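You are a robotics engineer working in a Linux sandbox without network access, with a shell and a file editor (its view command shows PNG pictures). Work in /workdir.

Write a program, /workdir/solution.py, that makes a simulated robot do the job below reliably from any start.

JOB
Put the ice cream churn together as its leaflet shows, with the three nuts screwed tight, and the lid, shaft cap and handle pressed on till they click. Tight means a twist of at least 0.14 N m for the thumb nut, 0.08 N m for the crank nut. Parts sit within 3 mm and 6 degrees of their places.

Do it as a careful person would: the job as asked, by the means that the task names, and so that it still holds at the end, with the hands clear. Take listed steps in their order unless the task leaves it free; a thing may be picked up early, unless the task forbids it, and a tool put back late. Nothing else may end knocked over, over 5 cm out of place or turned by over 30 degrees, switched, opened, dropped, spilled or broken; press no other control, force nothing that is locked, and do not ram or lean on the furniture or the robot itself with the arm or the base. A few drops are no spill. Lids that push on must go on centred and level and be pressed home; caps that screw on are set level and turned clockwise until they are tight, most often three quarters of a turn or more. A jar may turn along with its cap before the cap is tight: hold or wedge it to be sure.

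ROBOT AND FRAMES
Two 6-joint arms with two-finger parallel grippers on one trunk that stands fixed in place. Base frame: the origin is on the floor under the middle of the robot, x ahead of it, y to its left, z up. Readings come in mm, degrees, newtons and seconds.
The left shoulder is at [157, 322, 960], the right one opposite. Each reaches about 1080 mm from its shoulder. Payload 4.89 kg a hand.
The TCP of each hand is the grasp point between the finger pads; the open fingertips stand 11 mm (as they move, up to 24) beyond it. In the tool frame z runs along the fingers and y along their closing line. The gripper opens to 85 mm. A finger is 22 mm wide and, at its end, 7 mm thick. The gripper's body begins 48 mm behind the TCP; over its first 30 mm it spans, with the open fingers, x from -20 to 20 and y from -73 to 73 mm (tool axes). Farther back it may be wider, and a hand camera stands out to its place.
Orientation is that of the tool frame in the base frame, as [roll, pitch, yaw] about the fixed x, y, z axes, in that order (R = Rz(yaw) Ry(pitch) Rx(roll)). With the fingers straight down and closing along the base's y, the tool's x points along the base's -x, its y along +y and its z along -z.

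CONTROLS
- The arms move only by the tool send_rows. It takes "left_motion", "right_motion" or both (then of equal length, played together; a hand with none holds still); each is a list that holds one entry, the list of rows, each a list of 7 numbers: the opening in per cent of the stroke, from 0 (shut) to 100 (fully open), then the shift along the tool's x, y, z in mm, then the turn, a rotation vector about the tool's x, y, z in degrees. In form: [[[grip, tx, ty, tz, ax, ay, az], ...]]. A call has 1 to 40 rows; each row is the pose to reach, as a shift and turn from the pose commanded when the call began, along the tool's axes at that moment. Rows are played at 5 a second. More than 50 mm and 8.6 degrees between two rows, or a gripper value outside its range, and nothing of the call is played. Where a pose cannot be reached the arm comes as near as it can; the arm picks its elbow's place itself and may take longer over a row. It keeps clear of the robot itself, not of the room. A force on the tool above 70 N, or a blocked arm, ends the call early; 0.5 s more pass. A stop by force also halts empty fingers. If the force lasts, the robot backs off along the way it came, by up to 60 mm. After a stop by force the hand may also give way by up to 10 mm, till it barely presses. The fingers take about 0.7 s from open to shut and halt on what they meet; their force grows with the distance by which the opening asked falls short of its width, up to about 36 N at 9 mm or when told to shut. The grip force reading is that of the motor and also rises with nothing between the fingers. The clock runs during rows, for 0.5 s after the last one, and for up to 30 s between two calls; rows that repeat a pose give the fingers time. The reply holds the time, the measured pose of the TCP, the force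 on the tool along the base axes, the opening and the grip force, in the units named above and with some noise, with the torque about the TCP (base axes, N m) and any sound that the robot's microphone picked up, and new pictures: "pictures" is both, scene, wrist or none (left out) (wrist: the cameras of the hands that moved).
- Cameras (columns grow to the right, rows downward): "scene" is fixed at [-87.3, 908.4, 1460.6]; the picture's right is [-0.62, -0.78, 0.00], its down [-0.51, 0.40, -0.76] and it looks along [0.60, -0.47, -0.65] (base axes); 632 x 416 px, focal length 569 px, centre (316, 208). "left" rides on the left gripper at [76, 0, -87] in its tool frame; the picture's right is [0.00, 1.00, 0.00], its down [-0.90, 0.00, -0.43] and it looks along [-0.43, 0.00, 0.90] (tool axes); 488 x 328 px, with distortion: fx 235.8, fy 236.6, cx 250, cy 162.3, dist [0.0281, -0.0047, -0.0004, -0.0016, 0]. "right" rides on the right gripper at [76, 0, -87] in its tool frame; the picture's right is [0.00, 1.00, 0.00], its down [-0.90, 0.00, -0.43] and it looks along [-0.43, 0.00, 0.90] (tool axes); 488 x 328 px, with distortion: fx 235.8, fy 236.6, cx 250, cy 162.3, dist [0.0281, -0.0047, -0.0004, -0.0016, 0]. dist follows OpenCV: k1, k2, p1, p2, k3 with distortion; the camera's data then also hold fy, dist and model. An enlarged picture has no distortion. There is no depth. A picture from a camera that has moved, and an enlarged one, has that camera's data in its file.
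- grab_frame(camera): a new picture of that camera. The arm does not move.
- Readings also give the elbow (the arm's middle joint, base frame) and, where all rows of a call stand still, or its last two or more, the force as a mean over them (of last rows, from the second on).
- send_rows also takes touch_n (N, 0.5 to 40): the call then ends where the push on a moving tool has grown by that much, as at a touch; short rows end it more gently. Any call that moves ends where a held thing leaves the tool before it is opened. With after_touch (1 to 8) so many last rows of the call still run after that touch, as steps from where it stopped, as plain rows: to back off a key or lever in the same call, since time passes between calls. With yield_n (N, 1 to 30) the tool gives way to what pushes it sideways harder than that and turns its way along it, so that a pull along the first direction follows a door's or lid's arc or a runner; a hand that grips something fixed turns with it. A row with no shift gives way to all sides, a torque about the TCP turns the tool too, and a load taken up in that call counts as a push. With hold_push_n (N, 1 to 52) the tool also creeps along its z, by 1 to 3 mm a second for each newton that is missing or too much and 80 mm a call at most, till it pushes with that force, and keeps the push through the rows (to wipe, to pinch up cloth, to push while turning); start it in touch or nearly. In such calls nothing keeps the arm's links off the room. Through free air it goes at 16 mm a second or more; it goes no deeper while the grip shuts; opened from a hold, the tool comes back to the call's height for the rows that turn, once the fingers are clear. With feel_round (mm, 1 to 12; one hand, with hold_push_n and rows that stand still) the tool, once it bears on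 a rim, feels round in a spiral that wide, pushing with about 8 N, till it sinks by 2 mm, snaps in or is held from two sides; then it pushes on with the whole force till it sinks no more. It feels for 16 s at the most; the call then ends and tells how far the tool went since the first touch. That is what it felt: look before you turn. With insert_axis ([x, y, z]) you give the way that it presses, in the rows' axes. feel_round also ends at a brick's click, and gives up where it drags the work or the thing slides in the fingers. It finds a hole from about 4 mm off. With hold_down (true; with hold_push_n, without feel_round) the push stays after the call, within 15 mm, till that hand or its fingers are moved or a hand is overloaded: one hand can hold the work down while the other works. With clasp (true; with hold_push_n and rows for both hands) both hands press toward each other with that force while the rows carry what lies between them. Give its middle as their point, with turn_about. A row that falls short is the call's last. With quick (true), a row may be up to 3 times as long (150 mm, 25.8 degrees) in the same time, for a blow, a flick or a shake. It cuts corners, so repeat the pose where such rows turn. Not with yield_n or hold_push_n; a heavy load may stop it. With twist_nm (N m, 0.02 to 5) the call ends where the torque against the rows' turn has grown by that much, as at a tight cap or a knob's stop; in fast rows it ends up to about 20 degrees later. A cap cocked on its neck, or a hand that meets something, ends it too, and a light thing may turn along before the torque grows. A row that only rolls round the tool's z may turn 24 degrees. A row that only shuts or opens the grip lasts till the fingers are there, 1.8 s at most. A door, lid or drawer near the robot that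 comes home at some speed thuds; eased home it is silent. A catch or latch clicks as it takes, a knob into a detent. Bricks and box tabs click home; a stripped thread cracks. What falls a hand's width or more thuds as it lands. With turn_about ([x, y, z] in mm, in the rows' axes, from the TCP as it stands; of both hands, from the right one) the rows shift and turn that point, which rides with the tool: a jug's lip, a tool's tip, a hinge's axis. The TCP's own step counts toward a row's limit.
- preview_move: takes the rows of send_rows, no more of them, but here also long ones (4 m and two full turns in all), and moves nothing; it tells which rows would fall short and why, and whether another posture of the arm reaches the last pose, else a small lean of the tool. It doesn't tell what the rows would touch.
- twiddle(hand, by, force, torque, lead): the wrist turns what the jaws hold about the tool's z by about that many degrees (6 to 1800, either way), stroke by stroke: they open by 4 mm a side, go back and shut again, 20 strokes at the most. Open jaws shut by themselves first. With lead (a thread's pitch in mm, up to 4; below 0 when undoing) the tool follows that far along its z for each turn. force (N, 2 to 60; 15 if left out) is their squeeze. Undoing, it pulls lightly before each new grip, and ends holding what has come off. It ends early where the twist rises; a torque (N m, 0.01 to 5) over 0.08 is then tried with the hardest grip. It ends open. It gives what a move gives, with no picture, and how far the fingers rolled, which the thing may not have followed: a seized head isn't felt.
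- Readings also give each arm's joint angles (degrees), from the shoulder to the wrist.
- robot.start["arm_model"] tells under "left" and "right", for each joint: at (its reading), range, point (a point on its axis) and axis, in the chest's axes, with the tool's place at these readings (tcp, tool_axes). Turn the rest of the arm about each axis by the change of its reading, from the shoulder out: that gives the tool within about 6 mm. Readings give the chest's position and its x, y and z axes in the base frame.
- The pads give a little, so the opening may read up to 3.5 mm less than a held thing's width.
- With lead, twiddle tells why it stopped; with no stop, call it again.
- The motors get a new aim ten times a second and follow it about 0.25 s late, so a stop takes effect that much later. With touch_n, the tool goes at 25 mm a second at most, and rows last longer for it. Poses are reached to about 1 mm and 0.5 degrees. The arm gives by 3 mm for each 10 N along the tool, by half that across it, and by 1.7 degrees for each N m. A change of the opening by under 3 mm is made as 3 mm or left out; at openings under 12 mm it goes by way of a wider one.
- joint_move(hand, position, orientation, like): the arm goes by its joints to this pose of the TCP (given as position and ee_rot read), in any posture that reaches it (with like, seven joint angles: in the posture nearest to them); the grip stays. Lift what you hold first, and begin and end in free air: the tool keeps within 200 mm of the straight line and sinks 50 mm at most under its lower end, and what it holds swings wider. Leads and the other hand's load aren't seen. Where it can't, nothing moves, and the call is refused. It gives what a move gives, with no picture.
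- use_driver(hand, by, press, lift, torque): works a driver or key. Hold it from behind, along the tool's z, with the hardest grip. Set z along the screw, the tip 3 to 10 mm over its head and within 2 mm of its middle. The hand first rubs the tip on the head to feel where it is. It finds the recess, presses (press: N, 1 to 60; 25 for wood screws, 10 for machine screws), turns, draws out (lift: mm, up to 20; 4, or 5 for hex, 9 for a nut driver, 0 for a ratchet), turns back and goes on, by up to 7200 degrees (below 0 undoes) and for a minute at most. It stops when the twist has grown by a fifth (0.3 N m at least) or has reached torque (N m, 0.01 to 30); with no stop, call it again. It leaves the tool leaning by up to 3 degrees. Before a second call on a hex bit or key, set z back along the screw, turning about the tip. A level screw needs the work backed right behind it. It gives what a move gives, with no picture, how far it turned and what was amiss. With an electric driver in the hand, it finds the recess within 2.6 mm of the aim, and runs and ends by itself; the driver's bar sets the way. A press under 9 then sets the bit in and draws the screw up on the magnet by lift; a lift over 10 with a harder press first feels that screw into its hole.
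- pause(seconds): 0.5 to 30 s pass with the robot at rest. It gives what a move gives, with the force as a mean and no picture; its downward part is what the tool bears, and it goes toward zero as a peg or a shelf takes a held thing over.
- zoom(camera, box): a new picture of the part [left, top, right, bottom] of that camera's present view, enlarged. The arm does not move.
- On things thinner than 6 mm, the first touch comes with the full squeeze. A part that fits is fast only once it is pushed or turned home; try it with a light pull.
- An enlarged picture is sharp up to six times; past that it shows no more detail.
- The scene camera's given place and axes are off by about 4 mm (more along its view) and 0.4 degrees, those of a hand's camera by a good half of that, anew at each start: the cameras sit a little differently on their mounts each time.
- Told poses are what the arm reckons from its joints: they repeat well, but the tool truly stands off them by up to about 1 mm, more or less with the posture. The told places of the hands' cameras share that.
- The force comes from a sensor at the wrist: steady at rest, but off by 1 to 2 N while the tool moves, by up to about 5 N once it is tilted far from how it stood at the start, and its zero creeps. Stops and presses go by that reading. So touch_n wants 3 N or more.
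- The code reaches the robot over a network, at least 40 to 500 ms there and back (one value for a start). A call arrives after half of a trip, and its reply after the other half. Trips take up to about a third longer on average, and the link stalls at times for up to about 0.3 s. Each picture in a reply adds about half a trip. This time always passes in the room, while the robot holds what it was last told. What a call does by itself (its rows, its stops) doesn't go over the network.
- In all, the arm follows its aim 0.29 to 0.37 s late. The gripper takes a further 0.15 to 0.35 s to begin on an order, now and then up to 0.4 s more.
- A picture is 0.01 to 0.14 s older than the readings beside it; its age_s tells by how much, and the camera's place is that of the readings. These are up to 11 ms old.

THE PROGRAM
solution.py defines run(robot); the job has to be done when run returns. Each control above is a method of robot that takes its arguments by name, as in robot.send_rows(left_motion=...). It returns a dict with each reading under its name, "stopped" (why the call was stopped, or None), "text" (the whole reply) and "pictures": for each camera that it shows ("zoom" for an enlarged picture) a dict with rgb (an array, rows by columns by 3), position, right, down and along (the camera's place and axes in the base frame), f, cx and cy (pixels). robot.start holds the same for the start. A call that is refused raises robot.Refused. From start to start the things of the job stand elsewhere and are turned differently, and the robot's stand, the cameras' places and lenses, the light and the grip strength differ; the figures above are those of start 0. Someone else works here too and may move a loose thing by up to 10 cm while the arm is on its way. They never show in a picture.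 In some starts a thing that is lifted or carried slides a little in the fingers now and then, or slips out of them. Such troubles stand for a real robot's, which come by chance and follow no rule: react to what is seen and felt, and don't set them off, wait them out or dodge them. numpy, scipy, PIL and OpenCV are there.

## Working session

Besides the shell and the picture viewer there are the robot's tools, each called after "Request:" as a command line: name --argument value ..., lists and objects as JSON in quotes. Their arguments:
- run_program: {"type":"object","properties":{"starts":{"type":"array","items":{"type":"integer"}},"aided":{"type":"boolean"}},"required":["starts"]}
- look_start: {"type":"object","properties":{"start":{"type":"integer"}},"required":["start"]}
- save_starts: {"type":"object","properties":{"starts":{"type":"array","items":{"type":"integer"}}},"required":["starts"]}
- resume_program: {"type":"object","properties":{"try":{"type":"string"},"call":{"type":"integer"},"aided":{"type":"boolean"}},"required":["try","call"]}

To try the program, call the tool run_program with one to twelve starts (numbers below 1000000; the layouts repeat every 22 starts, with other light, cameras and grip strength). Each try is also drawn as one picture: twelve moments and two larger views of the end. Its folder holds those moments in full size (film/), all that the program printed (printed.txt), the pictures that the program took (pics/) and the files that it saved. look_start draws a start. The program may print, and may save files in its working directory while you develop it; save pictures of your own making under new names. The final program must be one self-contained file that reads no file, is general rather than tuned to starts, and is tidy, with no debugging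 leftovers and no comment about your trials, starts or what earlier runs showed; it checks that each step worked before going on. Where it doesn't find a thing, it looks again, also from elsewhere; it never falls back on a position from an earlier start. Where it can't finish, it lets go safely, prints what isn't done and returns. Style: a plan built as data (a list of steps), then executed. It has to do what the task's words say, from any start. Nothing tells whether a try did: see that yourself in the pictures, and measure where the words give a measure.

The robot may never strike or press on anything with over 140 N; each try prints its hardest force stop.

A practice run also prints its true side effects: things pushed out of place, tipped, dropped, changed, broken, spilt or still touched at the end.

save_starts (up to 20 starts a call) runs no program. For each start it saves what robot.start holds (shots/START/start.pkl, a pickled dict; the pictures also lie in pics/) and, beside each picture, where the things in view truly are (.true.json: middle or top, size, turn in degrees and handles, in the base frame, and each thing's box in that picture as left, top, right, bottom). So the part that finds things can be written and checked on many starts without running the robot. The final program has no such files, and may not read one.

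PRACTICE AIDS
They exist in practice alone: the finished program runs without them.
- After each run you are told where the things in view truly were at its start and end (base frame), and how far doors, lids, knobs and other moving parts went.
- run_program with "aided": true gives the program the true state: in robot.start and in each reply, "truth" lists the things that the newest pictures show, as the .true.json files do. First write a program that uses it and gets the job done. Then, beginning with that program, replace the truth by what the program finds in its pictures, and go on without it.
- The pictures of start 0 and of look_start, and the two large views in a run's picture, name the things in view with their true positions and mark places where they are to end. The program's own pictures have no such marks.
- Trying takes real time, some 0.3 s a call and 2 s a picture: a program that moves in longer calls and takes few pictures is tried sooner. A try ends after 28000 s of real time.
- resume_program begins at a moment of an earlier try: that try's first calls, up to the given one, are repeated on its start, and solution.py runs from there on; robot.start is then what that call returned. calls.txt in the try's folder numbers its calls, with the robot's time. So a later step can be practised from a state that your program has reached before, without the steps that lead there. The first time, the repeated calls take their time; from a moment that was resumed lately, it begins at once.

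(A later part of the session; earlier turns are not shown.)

```bash
cd /workdir; cat dev/arm.py dev/parts.py dev/dbg.py
```

```text
# ---------------------------------------------------------------- the arm

CAMERA = Pose([76, 0, -87], np.array([[0, -0.9026, -0.4305], [1, 0, 0], [0, -0.4305, 0.9026]]))
STROKE = 85.0
GIVE = 0.33  # mm that the arm gives along the tool for each newton


class Trouble(Exception):
    """Something did not work; the message says how."""


def fingertip(width):
    """How far the fingertips stand beyond the TCP at this opening."""
    return np.sqrt(57 ** 2 - ((width - 12) / 2) ** 2) - 33.1


def tool_axes(yaw):
    """Fingers down, with the camera looking along yaw."""
    return turn("z", yaw) @ np.diag([-1.0, 1.0, -1.0])


def gaze(eye, target, yaw, below=12.0):
    """The tool pose whose camera is at eye and sees the target so many degrees below its picture's middle."""
    z = unit(np.asarray(target, float) - eye)
    x = unit(heading(yaw + 90) - z * (heading(yaw + 90) @ z))
    return Pose(eye, np.stack([x, np.cross(z, x), z], 1) @ turn("x", -below)) @ CAMERA.inv()


def finger_shape(width):
    """The fingers in the tool frame, as far as they block the hand camera's view."""
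    g, t = width / 2, fingertip(width)
    pieces = ((g, g + 7.5, 11.3, t - 38, t), (g + 7, g + 15, 8.5, t - 38, t - 4), (g + 1, g + 22, 14, t - 50, t - 36),
              (g / 2 + 4, g + 35, 20, t - 70, t - 43))
    return Shape([block(*piece, yaw) for piece in pieces for yaw in (90, -90)], 360)


def hand_balls(width):
    """Balls (x, y, z, radius) in the tool frame that cover the gripper and its camera."""
    g, t = width / 2, fingertip(width)
    finger = [(x, g + 3.5, t - h, 3.5) for x in (-7.5, 0, 7.5) for h in (3.5, 10, 18, 26, 34)]
    finger += [(x, g + y, t - 1, 1) for x in (-10, 10) for y in (1, 6)]
    finger += [(x, g + 9, t - h, 5) for x in (-3, 3) for h in (11, 20, 28, 35)]
    finger += [(x, g + y, t - h, 7) for x in (-6, 6) for y, h in ((12, 43), (21, 49), (28, 50))]
    finger += [(0, g / 2 + 16, t - 62, 16), (0, g / 2 + 38, t - 70, 10), (0, g / 5 + 50, t - 90, 14)]
    body = [(0, -20, -74, 24), (0, 20, -74, 24), (0, 0, -105, 39), (0, 0, -150, 42), (0, 0, -200, 42),
            (-48, 0, -84, 24), (56, 0, -102, 16), (88, 0, -88, 26)]
    return np.array([(x, s * y, z, r) for x, y, z, r in finger for s in (-1, 1)] + body, float)


def box(pose, x, y, z, rounding=0.0, wall=1e4):
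    """An obstacle from its ranges in a frame, widened in the plane by rounding; a tube if its wall is thin."""
    ranges = np.array([x, y, z], float)
    return pose @ Pose(ranges.mean(1)), np.diff(ranges)[:, 0] / 2, rounding, wall


def boxes_of(shape, pose):
    """The obstacles that stand for a shape."""
    boxes = []
    for solid in shape.solids:
        frame, heights = pose @ Pose([*solid.at, 0]), (solid.z0, solid.z1)
        if solid.hollow:
            continue
        if solid.outline is not None and len(solid.outline) == 4:
            x, y = solid.offsets[:2]
            boxes.append(box(frame @ upright((0, 0, 0), bearing(solid.normals[0])), (-x, x), (-y, y), heights))
        else:
            bores = [hole.reach for hole in shape.solids if hole.hollow and hole.z1 == solid.z1 and hole.reach > 20]
            boxes.append(box(frame, (0, 0), (0, 0), heights, solid.reach, *[solid.reach - bore for bore in bores]))
    return boxes


def clearance(boxes, balls):
    """The least gap between the obstacles and the balls."""
    balls = balls.reshape(-1, 4)
    low, high = (balls[:, :3] - balls[:, 3:]).min(0), (balls[:, :3] + balls[:, 3:]).max(0)
    least = 60.0
    for pose, half, rounding, wall in boxes:
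        if np.linalg.norm(pose.p - np.clip(pose.p, low, high)) - np.linalg.norm(half) - rounding < least:
            q = np.abs((balls[:, :3] - pose.p) @ pose.R) - half
            side = np.hypot(*np.maximum(q[:, :2], 0).T) + np.minimum(q[:, :2].max(1), 0) - rounding
            side = np.maximum(side, -side - wall)
            gap = np.hypot(np.maximum(side, 0), np.maximum(q[:, 2], 0)) + np.minimum(np.maximum(side, q[:, 2]), 0)
            least = min(least, (gap - balls[:, 3]).min())
    return least


class Arm:
    """One arm: its kinematics, its readings and its moves. aim is the pose last commanded."""

    UPPER, FORE, SIDE, WRIST, TOOL, ROLL = 425.0, 392.0, 134.0, 100.0, 242.0, 173.0

    def __init__(self, robot, name):
        self.robot, self.name = robot, name
        model = robot.start["arm_model"][name]
        self.base = np.array(model["point"][0]) + np.round(robot.start["chest position"])
        self.side = np.sign(model["axis"][0][2])
        self.lens = robot.start["pictures"][name]
        self.mount, self.width, self.sounds = Pose(), STROKE, ""
        self.read(robot.start)
        self.aim = self.pose

    def read(self, reply):
        self.reply = reply
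        self.pose = Pose(reply[self.name + "_position"], turn("xyz", reply[self.name + "_ee_rot"]))
        self.opening = reply[self.name + "_opening"]
        self.force = np.array(reply.get(self.name + "_mean force", reply[self.name + "_ft_force"]))
        self.moment = np.array(reply[self.name + "_moment"])
        self.sounds += " ".join(line for line in reply.get("text", "").splitlines() if line.startswith("heard"))

    def frame(self, p, z):
        """For TCPs p with fingers along z: the wrist's middle, the arm plane's axes and the wrist link."""
        wrist = p - self.TOOL * z
        flat = wrist - self.base
        swing = np.arctan2(flat[..., 1], flat[..., 0]) - self.side * np.arcsin(
            np.minimum(self.SIDE / np.hypot(flat[..., 0], flat[..., 1]), 1))
        ahead = np.stack([np.cos(swing), np.sin(swing), 0 * swing], -1)
        left = np.cross(UP, ahead)
        return wrist, ahead, left, unit(np.cross(z, left))

    def roll(self, pose):
        """The last joint's angle: 0 with the camera toward the shoulder, growing anticlockwise from above."""
        link = self.frame(pose.p, pose.R[:, 2])[3]
        return float(np.degrees(np.arctan2(link @ -pose.R[:, 1], link @ -pose.R[:, 0])))

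    def links(self, poses):
        """The least reach to spare over the poses (below 0 out of reach), and balls that cover the arm."""
        p, R = np.array([pose.p for pose in poses]), np.array([pose.R for pose in poses])
        z = R[:, :, 2]
        wrist, ahead, left, link = self.frame(p, z)
        out = self.side * left
        hub = wrist - self.WRIST * link - self.SIDE * out
        span = np.linalg.norm(hub - self.base, axis=1)
        line = unit(hub - self.base)
        along = np.minimum((span ** 2 + self.UPPER ** 2 - self.FORE ** 2) / (2 * span), self.UPPER)
        elbow = self.base + line * along[:, None] + np.cross(line, left) * np.sqrt(self.UPPER ** 2 - along ** 2)[:, None]
        roll = np.degrees(np.arctan2(-(link * R[:, :, 1]).sum(1), -(link * R[:, :, 0]).sum(1)))
        spare = np.minimum.reduce([self.UPPER + self.FORE - 3 - span, span - 170, 10 * (self.ROLL - np.abs(roll)),
                                   1000 * (0.9 - np.abs((z * left).sum(1))), 1000 * ((link * ahead).sum(1) + 0.6)])
        chains = [(self.base + 138 * out, elbow + 138 * out, 66, 6), (elbow + 138 * out, elbow, 68, 3),
                  (elbow, hub, 52, 8), (hub - 15 * out, hub + self.SIDE * out, 52, 4),
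                  (hub + self.SIDE * out - 20 * link, wrist, 52, 4), (wrist - 20 * z, wrist, 52, 1)]
        balls = [np.c_[a + (b - a) * share, np.full(len(p), radius)]
                 for a, b, radius, count in chains for share in np.linspace(0, 1, count)]
        return spare.min(), np.stack(balls, 1)

    def spare(self, *poses):
        return self.links(poses)[0]

    def gap(self, poses, boxes, width, load=None):
        """The least gap to the obstacles over the poses, or -inf out of reach. load: points in the tool frame."""
        spare, links = self.links(poses)
        if spare < 0:
            return -np.inf
        hand = hand_balls(width) if load is None else np.vstack([hand_balls(width), np.c_[load, np.zeros(len(load))]])
        placed = np.array([np.c_[pose(hand[:, :3]), hand[:, 3]] for pose in poses])
        return min(clearance(boxes, placed), clearance(boxes, links))

    def line(self, a, b, step=44.0, swing=7.5, eased=False):
        """Poses on a straight way from a to b that keeps the last joint within its range."""
        za, zb = a.R[:, 2], b.R[:, 2]
        roll_a, roll_b = self.roll(a), self.roll(b)
        count = int(max(1, np.ceil(np.linalg.norm(b.p - a.p) / step)))
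        while True:
            share = np.linspace(0, 1, count + 1)[:, None]
            if eased:
                share = share - 0.12 * np.sin(2 * np.pi * share)
            p, z = a.p + (b.p - a.p) * share, unit(za + (zb - za) * share)
            link, roll = self.frame(p, z)[3], np.radians(roll_a + (roll_b - roll_a) * share)
            x = -link * np.cos(roll) + np.cross(z, link) * np.sin(roll)
            R = np.stack([x, np.cross(z, x), z], -1)
            turns = np.degrees(Rotation.from_matrix(R[:-1].transpose(0, 2, 1) @ R[1:]).magnitude())
            excess = max(turns.max() / swing, np.linalg.norm(np.diff(p, axis=0), axis=1).max() / step)
            if excess <= 1.001 or count > 300:
                return [Pose(*pair) for pair in zip(p[1:], R[1:])]
            count = max(count + 1, int(count * excess))

    def path(self, *stations, **pace):
        return [pose for a, b in zip(stations, stations[1:]) for pose in self.line(a, b, **pace)]

    def play(self, poses, widths=None, **options):
        """Send the poses as rows, in as many calls as it takes. Returns why it stopped, or None."""
        widths = [self.width] * len(poses) if widths is None else widths
        for first in range(0, len(poses), 40):
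            back, part = self.aim.inv(), poses[first:first + 40]
            rows = [[float(np.clip(100 * width / STROKE, 0, 100)), *map(float, step.p), *map(float, rotvec(step.R))]
                    for width, step in zip(widths[first:], (back @ pose for pose in part))]
            try:
                self.read(self.robot.send_rows(**{self.name + "_motion": [rows]}, **options))
            except self.robot.Refused as refusal:
                raise Trouble(f"a move was refused ({refusal})") from None
            stopped, way = self.reply["stopped"], [self.aim, *part]
            self.aim, self.width = part[-1], widths[first + len(part) - 1]
            if stopped:
                way = [blend(a, b, k / 12) for a, b in zip(way, way[1:]) for k in range(13)]
                self.aim = min(way, key=lambda pose: np.hypot(*apart(pose, self.pose)))
            log(self, rows, options)  #DBG
            if stopped and "row's line" not in stopped:
                self.wait()
                self.aim = self.pose
            if stopped:
                return stopped
        return None

    def grip(self, width):
        return self.play([self.aim] * 2, [width] * 2)

    def wait(self):
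        self.read(self.robot.pause(seconds=0.5))
        log(self, [], "wait")  #DBG


    def zoom(self, middle, half):
        """An enlarged view round a pixel of this hand's camera; half is its size as a share of the picture's."""
        size = np.array(np.shape(self.lens["rgb"])[1::-1])
        half = np.clip(half, 0.083, 0.48) * size
        middle = np.clip(middle * size, half, size - half)
        reply = self.robot.zoom(camera=self.name, box=[float(v) for v in (*(middle - half), *(middle + half))])
        view = View(reply["pictures"]["zoom"], self.mount)
        view.tool = view.told @ CAMERA.inv()
        view.blockers = [(finger_shape(self.opening), view.tool)]
        return view

    def look(self, points):
        """An enlarged view that takes in the points."""
        local = (self.pose @ CAMERA @ self.mount).inv()(points)
        flat = local[:, :2] / np.maximum(local[:, 2:], 10)
        bulge = 1 + self.lens.get("dist", [0])[0] * np.minimum((flat ** 2).sum(1, keepdims=True), 2)
        pixels = flat * bulge * self.lens["f"] + [self.lens["cx"], self.lens["cy"]]
        shares = np.clip(pixels / np.shape(self.lens["rgb"])[1::-1], 0, 1)
        return self.zoom((shares.min(0) + shares.max(0)) / 2, np.ptp(shares, axis=0).max() / 2)


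# ---------------------------------------------------------------- the parts

def tub_shape():
    posts = [solid for x in (-76, 76)
             for solid in lathe((88, 7.9), (138, 7.9), (138, 3.9), (158.5, 3.9), (160, 2.9), at=(x, 0))]
    lugs = [block(60, 84, 9, 72.5, 88, yaw) for yaw in (0, 180)]
    return Shape([Solid(0, 99.8, 57.6, 62.8), Solid(12, 99.8, 50.8, 54.8, hollow=True), Solid(12, 21.5, 42.2),
                  Solid(12, 21.5, 38.5, hollow=True), *posts, *lugs], 180)


def dasher_shape():
    bars = ((26.1, 31.7, 0, 88), (4, 26.1, 1, 8), (4, 26.1, 40.6, 48), (4, 26.1, 80.6, 88))
    return Shape([Solid(0, 132, 5.05), Solid(132, 147.6, 8.6, outline=hexagon()),
                  Solid(147.6, 149.2, 8.6, 6.2, outline=hexagon()),
                  *[block(x0, x1, 2.05, z0, z1, yaw) for yaw in (0, 120, 240) for x0, x1, z0, z1 in bars]], 120)


def bridge_shape():
    holes = [Solid(0, 9.4, r, at=(x, 0), hollow=True) for x, r in ((-76, 4.5), (0, 5.5), (76, 4.5))]
    pin = lathe((9.4, 4.45), (50.1, 4.45), (50.1, 2.75), (58.1, 2.75), (59.5, 1.9), at=(35, 0))
    return Shape([block(-89, 89, 17.05, 0, 9.4), *holes, *pin], 360)


def small_gear_shape():
    return Shape([Solid(0, 9.9, 1, outline=cogs(10, [(9.55, 2.25), (12.65, 1.55), (14.7, 0.7)])),
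                  Solid(9.9, 25.9, 9.45), Solid(25.9, 38.3, 15, outline=hexagon()),
                  Solid(38.3, 39.9, 15, 12.45, outline=hexagon()), Solid(0, 39.9, 4.75, hollow=True)], 180)


def crank_shape():
    return Shape([Solid(0, 13.9, 14), block(11.5, 60, 6.9, 0, 8), Solid(0, 13.9, 15.6, outline=hexagon(30), hollow=True),
                  *lathe((0, 9.9), (8.7, 9.9), (8.7, 4), (25.9, 4), (26.8, 3), at=(66, 0))], 360)


SHAPES = {
    "tub": tub_shape(),
    "canister": Shape([Solid(0, 107.8, 35.9), Solid(4, 107.8, 32.9, hollow=True)]),
    "dasher": dasher_shape(),
    "lid": Shape([*lathe((0, 39.85), (10.6, 39.85), (10.6, 12.9), (22.7, 12.9)), Solid(0, 22.7, 5.6, hollow=True)]),
    "bridge": bridge_shape(),
    "thumb nut": Shape([Solid(0, 13.8, 10.27), Solid(0, 13.8, 4.35, hollow=True)]),
    "large gear": Shape([Solid(0, 9.9, 1, outline=cogs(18, [(19.6, 2.25), (22.45, 1.65), (24.7, 0.7)])),
                         Solid(0, 9.9, 9, outline=hexagon(30), hollow=True)], 60),
    "shaft cap": Shape(lathe((0, 9.96), (10.6, 9.96), (13.75, 7.03))),
    "small gear": small_gear_shape(),
    "crank": crank_shape(),
    "crank nut": Shape(lathe((0, 10.93), (10.9, 10.93), (15.9, 5.92))),
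    "handle": Shape([*lathe((0, 9.95), (19.9, 13), (29.9, 13), (36.8, 7.92)), Solid(0, 18, 4.2, hollow=True)]),
}

# Tint against the table's (see hues), and the range of brightness against the surroundings.
STEEL = (-0.11, -0.01)
LOOKS = {
    "tub": ((-0.44, -0.26), (-3, 1)), "bridge": ((-1.0, -0.01), (-3, 1)), "lid": ((0.33, 0.5), (-3, 1)),
    "large gear": ((-0.29, -0.7), (-1, 1)), "small gear": ((0.49, -0.4), (-3, 1)), "handle": ((-0.35, -0.31), (-1, 1)),
    "thumb nut": ((-0.27, -0.46), (-3, 1)), "canister": (STEEL, (-3, 1)), "dasher": (STEEL, (-0.5, 2)),
    "shaft cap": ((-0.09, 0.035), (-3, -0.3)), "crank": (STEEL, (-0.6, 2)), "crank nut": (STEEL, (-0.35, 2)),
}

# The ways that a part can rest on the table, the usual one first, as (tilt, turn about its own axis).
RESTS = {
    "tub": [(0, 0)], "canister": [(0, 0), (90, 0), (180, 0)], "dasher": [(0, 0), (90, 180)],
    "lid": [(0, 0), (180, 0)], "bridge": [(0, 0), (90, 90), (90, -90), (107, 90), (107, -90)],
    "thumb nut": [(0, 0), (90, 0)], "large gear": [(0, 0), (90, 10)], "shaft cap": [(0, 0), (90, 0), (180, 0)],
    "small gear": [(0, 0), (102, 18), (102, 90), (180, 0)], "crank": [(0, 0), (169, 0), (98, 90), (98, -90)],
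    "crank nut": [(0, 0), (90, 0), (180, 0), (135, 0)], "handle": [(81.3, 0), (0, 0), (180, 0)],
}


class Grip(NamedTuple):
    """Where the fingers close on a part."""
    height: float  # of the middle of the contact, over the part's foot
    depth: float  # how far the fingertips pass that middle
    width: float
    lines: tuple = tuple(range(0, 360, 15))  # the bearings of the closing line in the part's frame
    aside: float = 0.0  # from the part's axis, along the closing line


GRIPS = {
    "tub": Grip(92, 8, 8, aside=58.5), "canister": Grip(99, 9, 71.8), "dasher": Grip(122, 10, 10),
    "lid": Grip(18, 5.5, 25.8), "bridge": Grip(6, 4, 34, (90, 270)), "thumb nut": Grip(10, 3.5, 20.5),
    "large gear": Grip(6, 4, 48.7, tuple(range(10, 360, 20))), "shaft cap": Grip(7, 4.5, 19.9),
    "small gear": Grip(32, 5, 15, tuple(range(30, 360, 60))), "crank": Grip(8, 5.5, 28, (90, 270)),
    "crank nut": Grip(7, 4, 21.9), "handle": Grip(25, 8, 26),
}


class Part:
    """One thing of the kit: its model and what is known of its place."""

    def __init__(self, name):
        self.name, self.kind = name, name.replace("first ", "").replace("second ", "")
        self.shape, self.grip, (self.tint, self.shade) = SHAPES[self.kind], GRIPS[self.kind], LOOKS[self.kind]
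        self.rests = [self.resting(turn("y", tilt) @ turn("z", spin)) for tilt, spin in RESTS[self.kind]]
        self.pose, self.mounted = None, False
        self.astray = True  # whether it has to be looked for

    def resting(self, R):
        """The pose with these axes that stands on the origin, centred."""
        corners = self.shape.corners @ R.T
        middle = (corners.min(0) + corners.max(0)) / 2
        return Pose([-middle[0], -middle[1], -corners[:, 2].min()], R)

    @property
    def middle(self):
        return self.pose(self.shape.centre)


import pickle,time,base64,os
np.set_printoptions(suppress=True,precision=2,linewidth=250)
RESUME=None
T0=time.time()
def _f(v): return f'{v:.2f}' if isinstance(v,(float,np.floating)) else str(v)
def note(*a):
    with open('moves.txt','a') as f: print('>>',*map(_f,a),file=f)
def log(arm,rows,options):
    r=arm.reply; h=arm.name
    extra=' | '.join(l for l in r['text'].split('\n') if not l.startswith(('time_s','left_','right_','chest','left joints allow','right joints allow')))
    extra=extra.replace("the force on the tool changed by as much as was asked; the commanded pose now lies on the row's line, as far along as the tool got",'touch')
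    with open('moves.txt','a') as f:
        print('#',getattr(arm.robot,'_n',''),'t',r['time_s'],h[0],len(rows),options or '','p',arm.pose.p,'r',round(arm.roll(arm.pose)),'e',(arm.pose.p-arm.aim.p).round(1),rotvec(arm.pose.R@arm.aim.R.T).round(1),'F',arm.force.round(1),'M',arm.moment,'w',round(arm.width,1),arm.opening,extra,file=f)
LAST={}
def truth(scene,part):
    names={'tub':'churn tub','canister':'churn canister','dasher':'churn dasher','bridge':'gear bridge','crank':'churn crank','lid':'canister lid','handle':'crank handle'}
    l=[t for t in LAST.get('truth') or [] if t['name']==names.get(part.kind,part.kind)]
    if not l: return ''
    ref=(scene.arm.pose@scene.hold).p if part is scene.held else part.pose.p if part.pose else np.zeros(3)
    t=min(l,key=lambda t:np.linalg.norm(np.array(t['centre'])-ref))
    return f"TRUE{t['centre']} y{t['yaw']} t{t['tilt']} z{t['foot_top_z'][0]}"
def spy(robot):
    for name in ('zoom','send_rows','pause','twiddle','grab_frame'):
        def wrapped(*a,_f=getattr(robot,name),**k):
            r=_f(*a,**k)
            if r.get('truth'): LAST['truth']=r['truth']
            return r
        try: setattr(robot,name,wrapped)
        except Exception as e: print('spy',e)
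def show(part,pose,views,others):
    ims=[]
    for v in views:
        im=v.rgb.copy()
        for u,w in v.outline(part.shape,pose,6,others)[1]: im[int(round(w)),int(round(u))]=(255,0,255); im[int(round(w)),min(int(round(u))+1,v.width-1)]=(255,0,255)
        ims.append(im[::-1,::-1,::-1])
    LAST['k']=LAST.get('k',0)+1
    cv2.imwrite(f"fit_{LAST['k']:03d}_{part.name.replace(' ','_')}.jpg",np.hstack(ims)); note('  pic',LAST['k'])
def _enc(v): return ('P',v.p,v.R) if isinstance(v,Pose) else v
def _dec(v): return Pose(v[1],v[2]) if isinstance(v,tuple) and len(v)==3 and isinstance(v[0],str) and v[0]=='P' else v
def mark(label,s):
    if 'spied' not in LAST: LAST['spied']=1; spy(s.arm.robot)
    n=getattr(s.arm.robot,'_n',0)
    st=dict(scene={k:_enc(v) for k,v in vars(s).items() if k not in('arm','helper','parts','tub','held')},held=s.held and s.held.name,
        parts={k:{a:_enc(b) for a,b in vars(p).items() if a not in('shape','grip','rests','tint','shade')} for k,p in s.parts.items()},
        arms={a:{k:(_enc(v) if k!='lens' else dict(v,rgb=np.shape(v['rgb']))) for k,v in vars(getattr(s,a)).items() if k not in('robot','reply')} for a in('arm','helper')})
    pickle.dump(st,open(f"state_{n}.pkl",'wb')); note('=====',label,'call',n,'real',round(time.time()-T0),'cpu',round(time.process_time()))
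def resumed(robot):
    st=pickle.loads(base64.b64decode(RESUME)); s=Fitter.__new__(Fitter)
    vars(s).update({k:_dec(v) for k,v in st['scene'].items()}); s.parts={}
    for k,d in st['parts'].items(): s.parts[k]=Part(k); vars(s.parts[k]).update({'astray':d['pose'] is None,**{a:_dec(b) for a,b in d.items()}})
    s.tub=s.parts['tub']; s.held=st['held'] and s.parts[st['held']]
    for a,d in st['arms'].items():
        arm=Arm.__new__(Arm); vars(arm).update({k:_dec(v) for k,v in d.items()}); arm.lens['rgb']=np.zeros(arm.lens['rgb'],np.uint8); arm.robot=robot; arm.reply=robot.start; setattr(s,a,arm)
    return s
```

```bash
cd /workdir; cat dev/vis.py
```

```text
"""Assembles the ice cream churn: finds each part with the hand camera, takes it, seats it and checks it."""
from typing import NamedTuple

import cv2
import numpy as np
from scipy.spatial.transform import Rotation

UP = np.array([0.0, 0.0, 1.0])


def turn(axis, degrees):
    return Rotation.from_euler(axis, degrees, degrees=True).as_matrix()


def rotvec(matrix):
    return Rotation.from_matrix(matrix).as_rotvec(degrees=True)


def from_rotvec(degrees):
    return Rotation.from_rotvec(degrees, degrees=True).as_matrix()


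def heading(degrees):
    return np.array([np.cos(np.radians(degrees)), np.sin(np.radians(degrees)), 0.0])


def bearing(vector):
    return float(np.degrees(np.arctan2(vector[1], vector[0])))


def wrap(degrees, period=360.0):
    return (degrees + period / 2) % period - period / 2


def unit(vector):
    return vector / np.maximum(np.linalg.norm(vector, axis=-1, keepdims=True), 1e-9)


class Pose:
    """A rigid placement: position p (mm) and axes R."""

    def __init__(self, p=(0, 0, 0), R=None):
        self.p = np.array(p, float)
        self.R = np.eye(3) if R is None else np.array(R, float)

    def __matmul__(self, other):
        return Pose(self.p + self.R @ other.p, self.R @ other.R)

    def __call__(self, points):
        return np.asarray(points, float) @ self.R.T + self.p

    def inv(self):
        return Pose(-self.R.T @ self.p, self.R.T)

    def shifted(self, shift):
        return Pose(self.p + shift, self.R)

    @property
    def yaw(self):
        return bearing(self.R[:, 0])

    @property
    def tilt(self):
        return float(np.degrees(np.arccos(np.clip(self.R[2, 2], -1, 1))))


def upright(p, yaw=0.0):
    return Pose(p, turn("z", yaw))


def swung(pose, centre, degrees):
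    """The pose turned about the vertical through centre."""
    return upright(centre, degrees) @ Pose(-np.asarray(centre)) @ pose


def blend(a, b, share):
    return Pose(a.p + (b.p - a.p) * share, from_rotvec(rotvec(b.R @ a.R.T) * share) @ a.R)


def apart(a, b):
    """The distance in mm and the angle in degrees between two poses."""
    return np.linalg.norm(a.p - b.p), np.linalg.norm(rotvec(a.R @ b.R.T))


def level(vector):
    return np.array([vector[0], vector[1], 0.0])


def ball(centre, radius):
    return np.asarray(centre) + radius * np.vstack([np.eye(3), -np.eye(3)])


# ---------------------------------------------------------------- shapes

class Solid:
    """A cone frustum (outline None) or tapered prism along z; a hole if hollow."""

    def __init__(self, z0, z1, r0, r1=None, outline=None, at=(0, 0), hollow=False):
        self.z0, self.z1, self.r0, self.r1 = z0, z1, r0, r0 if r1 is None else r1
        self.at, self.hollow, self.outline = np.array(at, float), hollow, outline
        self.reach = max(self.r0, self.r1)
        if outline is not None:
            angles = np.arctan2(outline[:, 1], outline[:, 0])
            self.outline, self.angles = outline[np.argsort(angles)], np.sort(angles)
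            sides = np.roll(self.outline, -1, 0) - self.outline
            self.normals = unit(np.c_[sides[:, 1], -sides[:, 0]])
            self.offsets = (self.normals * self.outline).sum(1)
            self.reach *= np.linalg.norm(outline, axis=1).max()

    def holds(self, points, margin):
        """Which points lie deeper than margin inside."""
        x, y, z = points[:, 0] - self.at[0], points[:, 1] - self.at[1], points[:, 2]
        reach = self.reach - margin
        inside = (z > self.z0 + margin) & (z < self.z1 - margin) & (x * x + y * y < reach * reach)
        near = np.flatnonzero(inside)
        x, y = x[near], y[near]
        size = self.r0 + (self.r1 - self.r0) * (z[near] - self.z0) / (self.z1 - self.z0)
        if self.outline is None:
            inside[near] = np.hypot(x, y) < size - margin
        else:
            side = np.searchsorted(self.angles, np.arctan2(y, x)) - 1
            out = self.normals[side, 0] * x + self.normals[side, 1] * y
            inside[near] = out < self.offsets[side] * size - margin
        return inside

    def corners(self):
        """Points whose convex hull is close to the solid's."""
        ring = self.outline if self.outline is not None else np.array([heading(a)[:2] for a in range(0, 360, 20)])
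        return np.vstack([np.c_[self.at + ring * r, np.full(len(ring), z)]
                          for z, r in ((self.z0, self.r0), (self.z1, self.r1))])

    def edges(self, eye, pitch):
        """Points and tangents on the edges and on the outline as seen from eye."""
        centre = np.append(self.at, 0.0)
        lines, points, tangents = [], [], []
        if self.outline is None:
            for z, r in ((self.z0, self.r0), (self.z1, self.r1)):
                a = np.linspace(0, 2 * np.pi, max(12, int(2 * np.pi * r / pitch)), endpoint=False)
                points.append(centre + np.c_[r * np.cos(a), r * np.sin(a), np.full(len(a), z)])
                tangents.append(np.c_[-np.sin(a), np.cos(a), np.zeros(len(a))])
            to_eye = eye - centre
            slope = (self.r1 - self.r0) / (self.z1 - self.z0)
            cosine = (self.r0 + slope * (to_eye[2] - self.z0)) / max(np.hypot(*to_eye[:2]), 1e-6)
            if abs(cosine) < 0.98 and not self.hollow:
                for sign in (-1, 1):
                    out = heading(bearing(to_eye) + sign * np.degrees(np.arccos(cosine)))
                    lines.append((out * self.r0 + UP * self.z0, out * self.r1 + UP * self.z1))
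        else:
            low, high = (np.c_[self.outline * r, np.full(len(self.outline), z)]
                         for z, r in ((self.z0, self.r0), (self.z1, self.r1)))
            lines = [*zip(low, np.roll(low, -1, 0)), *zip(high, np.roll(high, -1, 0)), *zip(low, high)]
        for a, b in lines:
            length = np.linalg.norm(b - a)
            count = int(length / pitch + 0.5)
            if count:
                points.append(centre + a + np.outer((np.arange(count) + 0.5) / count, b - a))
                tangents.append(np.tile((b - a) / length, (count, 1)))
        return points, tangents


def hexagon(phase=0.0):
    """Corners of a hexagon that is 1 across its flats."""
    return np.array([heading(phase + 60 * k)[:2] for k in range(6)]) / np.sqrt(3)


def block(x0, x1, half_y, z0, z1, yaw=0.0):
    half_x, spin = (x1 - x0) / 2, turn("z", yaw)[:2, :2]
    corners = np.array([[1, 1], [-1, 1], [-1, -1], [1, -1]]) * [half_x, half_y]
    return Solid(z0, z1, 1.0, outline=corners @ spin.T, at=spin @ [x0 + half_x, 0])


def cogs(count, flank):
    """Outline of a gear from its tooth flank, given as (radius, half width) pairs."""
    tooth = np.array([(r, -w) for r, w in flank] + [(r, w) for r, w in flank[::-1]])
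    return np.vstack([tooth @ turn("z", 360 * k / count)[:2, :2].T for k in range(count)])


def lathe(*profile, at=(0, 0)):
    """Frusta through the (height, radius) pairs."""
    return [Solid(z0, z1, r0, r1, at=at) for (z0, r0), (z1, r1) in zip(profile, profile[1:]) if z1 > z0]


class Shape:
    """Solids and holes, applied in their order. period is the turn about z that repeats it."""

    def __init__(self, solids, period=0.0):
        self.solids, self.period = solids, period
        self.hulls = [solid.corners() for solid in solids if not solid.hollow]
        self.corners = np.vstack(self.hulls)
        self.height = self.corners[:, 2].max()
        self.centre = (self.corners.min(0) + self.corners.max(0)) / 2 * [period == 360, period == 360, 1]
        self.size = np.linalg.norm(self.corners - self.centre, axis=1).max()

    def holds(self, points, margin=0.15):
        inside = np.zeros(len(points), bool)
        for solid in self.solids:
            if solid.hollow:
                inside &= ~solid.holds(points, -margin)
            else:
                inside |= solid.holds(points, margin) | (
                    solid.holds(points + UP * 2 * margin, margin) & self.under(solid, points, margin))
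        return inside

    def under(self, solid, points, margin):
        return points[:, 2] > solid.z0 - margin * (1 if solid.z0 > 0 else -1)

    def hides(self, points, eye):
        """Which points this shape covers from eye (all in the shape's frame)."""
        rays = unit(eye - points)
        middle = ((self.centre - points) * rays).sum(1)
        miss = ((self.centre - points) ** 2).sum(1) - middle ** 2
        half = np.sqrt(np.maximum(self.size ** 2 - miss, 0))
        near, far = np.maximum(middle - half, 0.5), middle + half
        hidden = np.zeros(len(points), bool)
        crossing = np.flatnonzero(far > near)
        if len(crossing):
            steps = np.linspace(0, 1, 60) ** 1.3
            reach = near[crossing, None] + (far - near)[crossing, None] * steps
            probes = points[crossing, None] + rays[crossing, None] * reach[..., None]
            hidden[crossing] = self.holds(probes.reshape(-1, 3)).reshape(reach.shape).any(1)
        return hidden

    def edges(self, eye, pitch):
        found = [solid.edges(eye, pitch) for solid in self.solids]
        points = np.vstack([p for part, _ in found for p in part])
        tangents = np.vstack([t for _, part in found for t in part])
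        _, keep = np.unique(np.round(points * 4), axis=0, return_index=True)
        points, tangents = points[keep], tangents[keep]
        seen = self.holds(points, -0.3) & ~self.hides(points, eye)
        return points[seen], tangents[seen]


# ---------------------------------------------------------------- pictures

class View:
    """A picture without distortion and the camera that took it."""

    def __init__(self, picture, mount=None):
        self.rgb = np.asarray(picture["rgb"])
        self.f, self.centre = picture["f"], np.array([picture["cx"], picture["cy"]]) - 0.5
        axes = np.array([picture["right"], picture["down"], picture["along"]]).T
        self.told = Pose(picture["position"], Rotation.from_matrix(axes).as_matrix())
        self.camera = self.told @ (mount or Pose())
        self.height, self.width = self.rgb.shape[:2]
        self.tone = np.log(cv2.GaussianBlur(self.rgb.astype(np.float32), (0, 0), 0.9) + 14)
        self.blockers = []
        self.maps = {}

    def project(self, points):
        local = (points - self.camera.p) @ self.camera.R
        return self.centre + self.f * local[..., :2] / np.maximum(local[..., 2:], 1.0)

    def ray(self, pixels):
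        flat = (np.asarray(pixels, float) - self.centre) / self.f
        return unit(np.concatenate([flat, np.ones_like(flat[..., :1])], -1) @ self.camera.R.T)

    def scale(self, point):
        """mm per pixel at a point."""
        return max((point - self.camera.p) @ self.camera.R[:, 2], 1.0) / self.f

    def within(self, pixels, border=2):
        return ((pixels >= border) & (pixels <= np.array([self.width, self.height]) - 1 - border)).all(-1)

    def sample(self, image, pixels):
        pixels = pixels.astype(np.float32)
        return cv2.remap(image, pixels[..., 0], pixels[..., 1], cv2.INTER_LINEAR, borderMode=cv2.BORDER_REPLICATE)

    def outline(self, shape, pose, spacing, others=()):
        """The shape's edge points in sight (base frame), their pixels and their pixel normals."""
        eye = self.camera.p
        points, tangents = shape.edges(pose.inv()(eye), spacing * self.scale(pose(shape.centre)))
        points, tangents = pose(points), tangents @ pose.R.T
        pixels = self.project(points)
        along = self.project(points + tangents * 0.1) - pixels
        keep = self.within(pixels) & (np.linalg.norm(along, axis=1) * self.scale(pose.p) > 0.03)
        for other, place in (*self.blockers, *others):
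            back = place.inv()
            keep[keep] = ~other.hides(back(points[keep]), back(eye))
        along = unit(along[keep])
        return points[keep], pixels[keep], np.c_[-along[:, 1], along[:, 0]]

    def cover(self, shape, pose):
        """A mask of the pixels that the shape covers."""
        mask = np.zeros((self.height, self.width), np.uint8)
        for hull in shape.hulls:
            pixels = np.clip(self.project(pose(hull)), -2000, 2000)
            cv2.fillConvexPoly(mask, cv2.convexHull(np.rint(pixels * 8).astype(np.int32)), 1, shift=3)
        return mask

    def edge_offsets(self, pixels, normals, span):
        """For each point the offset along its normal of the likeliest edge, and that edge's strength."""
        steps = np.arange(-span - 2, span + 3.0)
        line = pixels[:, None] + normals[:, None] * steps[None, :, None]
        beside = normals[:, None, ::-1] * [1.5, -1.5]
        tone = sum(self.sample(self.tone, line + k * beside) for k in (-1, 0, 1)) / 3
        slope = np.linalg.norm(tone[:, 2:] - tone[:, :-2], axis=2)
        before, here, after = slope[:, :-2], slope[:, 1:-1], slope[:, 2:]
        peaks = np.where((here >= before) & (here > after), here / (here + EDGE), 0)
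        best = np.argmax(peaks * np.exp(-(steps[2:-2] / span) ** 2), axis=1)
        rows = np.arange(len(best))
        a, b, c = before[rows, best], here[rows, best], after[rows, best]
        offsets = steps[2:-2][best] + np.clip(0.5 * (a - c) / np.minimum(a - 2 * b + c, -1e-6), -1, 1)
        return offsets, np.clip(2.5 * peaks[rows, best] - 0.6, 0, 1)

    def edge_maps(self, blur):
        """Edge strength for 8 directions of the normal, spread by blur pixels."""
        if blur not in self.maps:
            gx, gy = (cv2.Sobel(self.tone, cv2.CV_32F, *order, scale=0.25) for order in ((1, 0), (0, 1)))
            xx, xy, yy = (gx * gx).sum(2), (gx * gy).sum(2), (gy * gy).sum(2)
            full = np.sqrt(xx + yy) + 1e-6
            crisp = np.maximum(full - 0.8 * cv2.GaussianBlur(full, (0, 0), 3), 0)
            strength = np.clip(2.5 * crisp / (crisp + 0.5 * EDGE) - 0.6, 0, 1)
            disc = cv2.getStructuringElement(cv2.MORPH_ELLIPSE, (2 * blur + 1, 2 * blur + 1))
            maps = []
            for angle in np.arange(8) * np.pi / 8:
                c, s = np.cos(angle), np.sin(angle)
                share = (xx * c * c + 2 * xy * c * s + yy * s * s) / full ** 2
                wide = cv2.dilate((strength * share ** 4).astype(np.float32), disc)
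                maps.append(cv2.GaussianBlur(wide, (0, 0), 0.5 * blur + 0.3))
            maps = np.array(maps)
            self.maps[blur] = maps - 0.5 * maps.mean(0)
        return self.maps[blur]

    def edge_match(self, pixels, normals, blur):
        """How strong an edge with the given normal lies within blur of each pixel."""
        bins = np.round(np.arctan2(normals[:, 1], normals[:, 0]) * 8 / np.pi).astype(int) % 8
        spots = np.clip(np.rint(pixels).astype(int), 0, [self.width - 1, self.height - 1])
        return self.edge_maps(blur)[bins, spots[..., 1], spots[..., 0]]


EDGE = 0.12


def edge_terms(view, shape, pose, outline, span):
    """Weighted normal equations of one view: rows for the shape's pose and for the camera's."""
    points = pose(outline[0])
    pixels, normals = view.project(points), outline[1]
    offsets, strength = view.edge_offsets(pixels, normals, span)
    local = (points - view.camera.p) @ view.camera.R
    slope = np.c_[normals, -(normals * local[:, :2]).sum(1) / local[:, 2]] * view.f / local[:, 2:]
    world = slope @ view.camera.R.T
    by_pose = np.c_[world, np.radians(np.cross(points - pose.p, world))]
    by_camera = -np.c_[slope, np.radians(np.cross(local, slope))]
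    weights = strength / (1 + (offsets / (0.3 * span + 0.2)) ** 2) ** 2
    return by_pose, by_camera, offsets, weights, strength


def local_outline(view, shape, pose, others=(), spacing=5):
    points, _, normals = view.outline(shape, pose, spacing, others)
    return pose.inv()(points), normals


def nudged(pose, step):
    return Pose(pose.p + step[:3], from_rotvec(step[3:]) @ pose.R)


def fit(shape, pose, views, spread, others=(), spans=(6, 4, 2), axes=np.eye(3), prior=None):
    """Draw the shape onto the edges in the views. spread: how far it may go (3 mm, 3 degrees) along axes.

    Returns the pose and the share of its edges that the pictures confirm."""
    prior = prior or pose
    both = np.kron(np.eye(2), axes)
    stiffness = both @ np.diag(1 / np.square(np.array(spread, float))) @ both.T
    quality = 0.0
    for span in spans:
        outlines = [(view, local_outline(view, shape, pose, others)) for view in views]
        outlines = [(view, outline) for view, outline in outlines if len(outline[0]) > 8]
        if not outlines:
            return pose, 0.0
        for _ in range(4):
            hessian = stiffness.copy()
            gradient = stiffness @ np.r_[prior.p - pose.p, rotvec(prior.R @ pose.R.T)]
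            matches = []
            for view, outline in outlines:
                rows, _, offsets, weights, strength = edge_terms(view, shape, pose, outline, span)
                hessian += (rows.T * weights) @ rows * 0.25
                gradient += (rows.T * weights) @ offsets * 0.25
                matches.append(strength * (np.abs(offsets) < 1.3))
            pose = nudged(pose, np.linalg.solve(hessian, gradient))
            quality = float(np.concatenate(matches).mean())
    return pose, quality


def search(shape, poses, views, shifts, step, others=()):
    """The best of the poses under any of the shifts, by how many edges it meets."""
    best = (-1.0, poses[0])
    for pose in poses:
        total, count = np.zeros(len(shifts)), 0
        for view in views:
            scale = view.scale(pose(shape.centre))
            blur = int(np.clip(round(0.5 * step / scale), 1, 6))
            points, _, normals = view.outline(shape, pose, max(3, shape.size / scale / 12), others)
            if len(points) < 6:
                continue
            total += view.edge_match(view.project(points[None] + shifts[:, None]), normals, blur).sum(1)
            count += len(points)
        if count and total.max() / count > best[0]:
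            best = (total.max() / count, pose.shifted(shifts[np.argmax(total)]))
    return best[1], best[0]


def best_turn(shape, pose, views, limit, others=()):
    """The pose turned about its own axis, by up to limit degrees, so that the edges that show the turn are met best."""
    def score(angle):
        turned, total, count = pose @ Pose(R=turn("z", angle)), 0.0, 20
        for view in views:
            points, pixels, normals = view.outline(shape, turned, 4, others)
            motion = view.project(points + 0.01 * np.cross(turned.R[:, 2], points - turned.p)) - pixels
            telling = np.abs((unit(motion) * normals).sum(1)) > 0.4
            total += view.edge_match(pixels[telling], normals[telling], 2).sum()
            count += telling.sum()
        return total / count
    step = min(2.5, np.degrees(1.4 / np.linalg.norm(shape.corners[:, :2], axis=1).max()))
    return pose @ Pose(R=turn("z", max(sorted(np.arange(-(limit // step), limit // step + 1) * step, key=abs), key=score)))


def disc_of(radius, step, axes=np.eye(3)):
    line = np.arange(-int(radius / step), int(radius / step) + 1) * step
    grid = np.array([(x, y) for x in line for y in line if np.hypot(x, y) <= radius])
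    return grid @ axes[:, :2].T


def calibrate(shape, pose, views):
    """How the camera sits on its mount, from views of one upright thing. Returns the mount and the thing's pose."""
    mount, start, shifts = Pose(), pose, []
    for view in views:
        view.camera = view.told
        seen, _ = search(shape, [pose], [view], disc_of(10, 1), 1.5)
        shifts.append(pose.p - fit(shape, seen, [view], (5, 5, 3, 0.01, 0.01, 3))[0].p)
    shifts = np.array(shifts)
    stiffness = 1 / np.square(np.r_[2.5, 2.5, 2.5, 0.3, 0.3, 0.3, 9, 9, 0.1, 0.01, 0.01, 5, np.full(shifts.size, 0.15)])
    for span in (4, 4, 3, 3, 2, 2):
        hessian = np.diag(stiffness)
        gradient = -stiffness * np.r_[mount.p, rotvec(mount.R), pose.p - start.p, rotvec(pose.R @ start.R.T), shifts.ravel()]
        for k, view in enumerate(views):
            view.camera = (view.told @ mount).shifted(shifts[k])
            by_pose, by_camera, offsets, weights, _ = edge_terms(view, shape, pose, local_outline(view, shape, pose), span)
            rows, own = np.c_[by_camera, by_pose, -by_pose[:, :3]], np.r_[0:12, 12 + 3 * k:15 + 3 * k]
            hessian[np.ix_(own, own)] += (rows.T * weights) @ rows * 0.25
            gradient[own] += (rows.T * weights) @ offsets * 0.25
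        step = np.linalg.solve(hessian, gradient)
        mount, pose = mount @ Pose(step[:3], from_rotvec(step[3:6])), nudged(pose, step[6:12])
        shifts = shifts + step[12:].reshape(-1, 3)
    for view in views:
        view.camera = view.told @ mount
    return mount, pose, float(np.abs(shifts).max())
```

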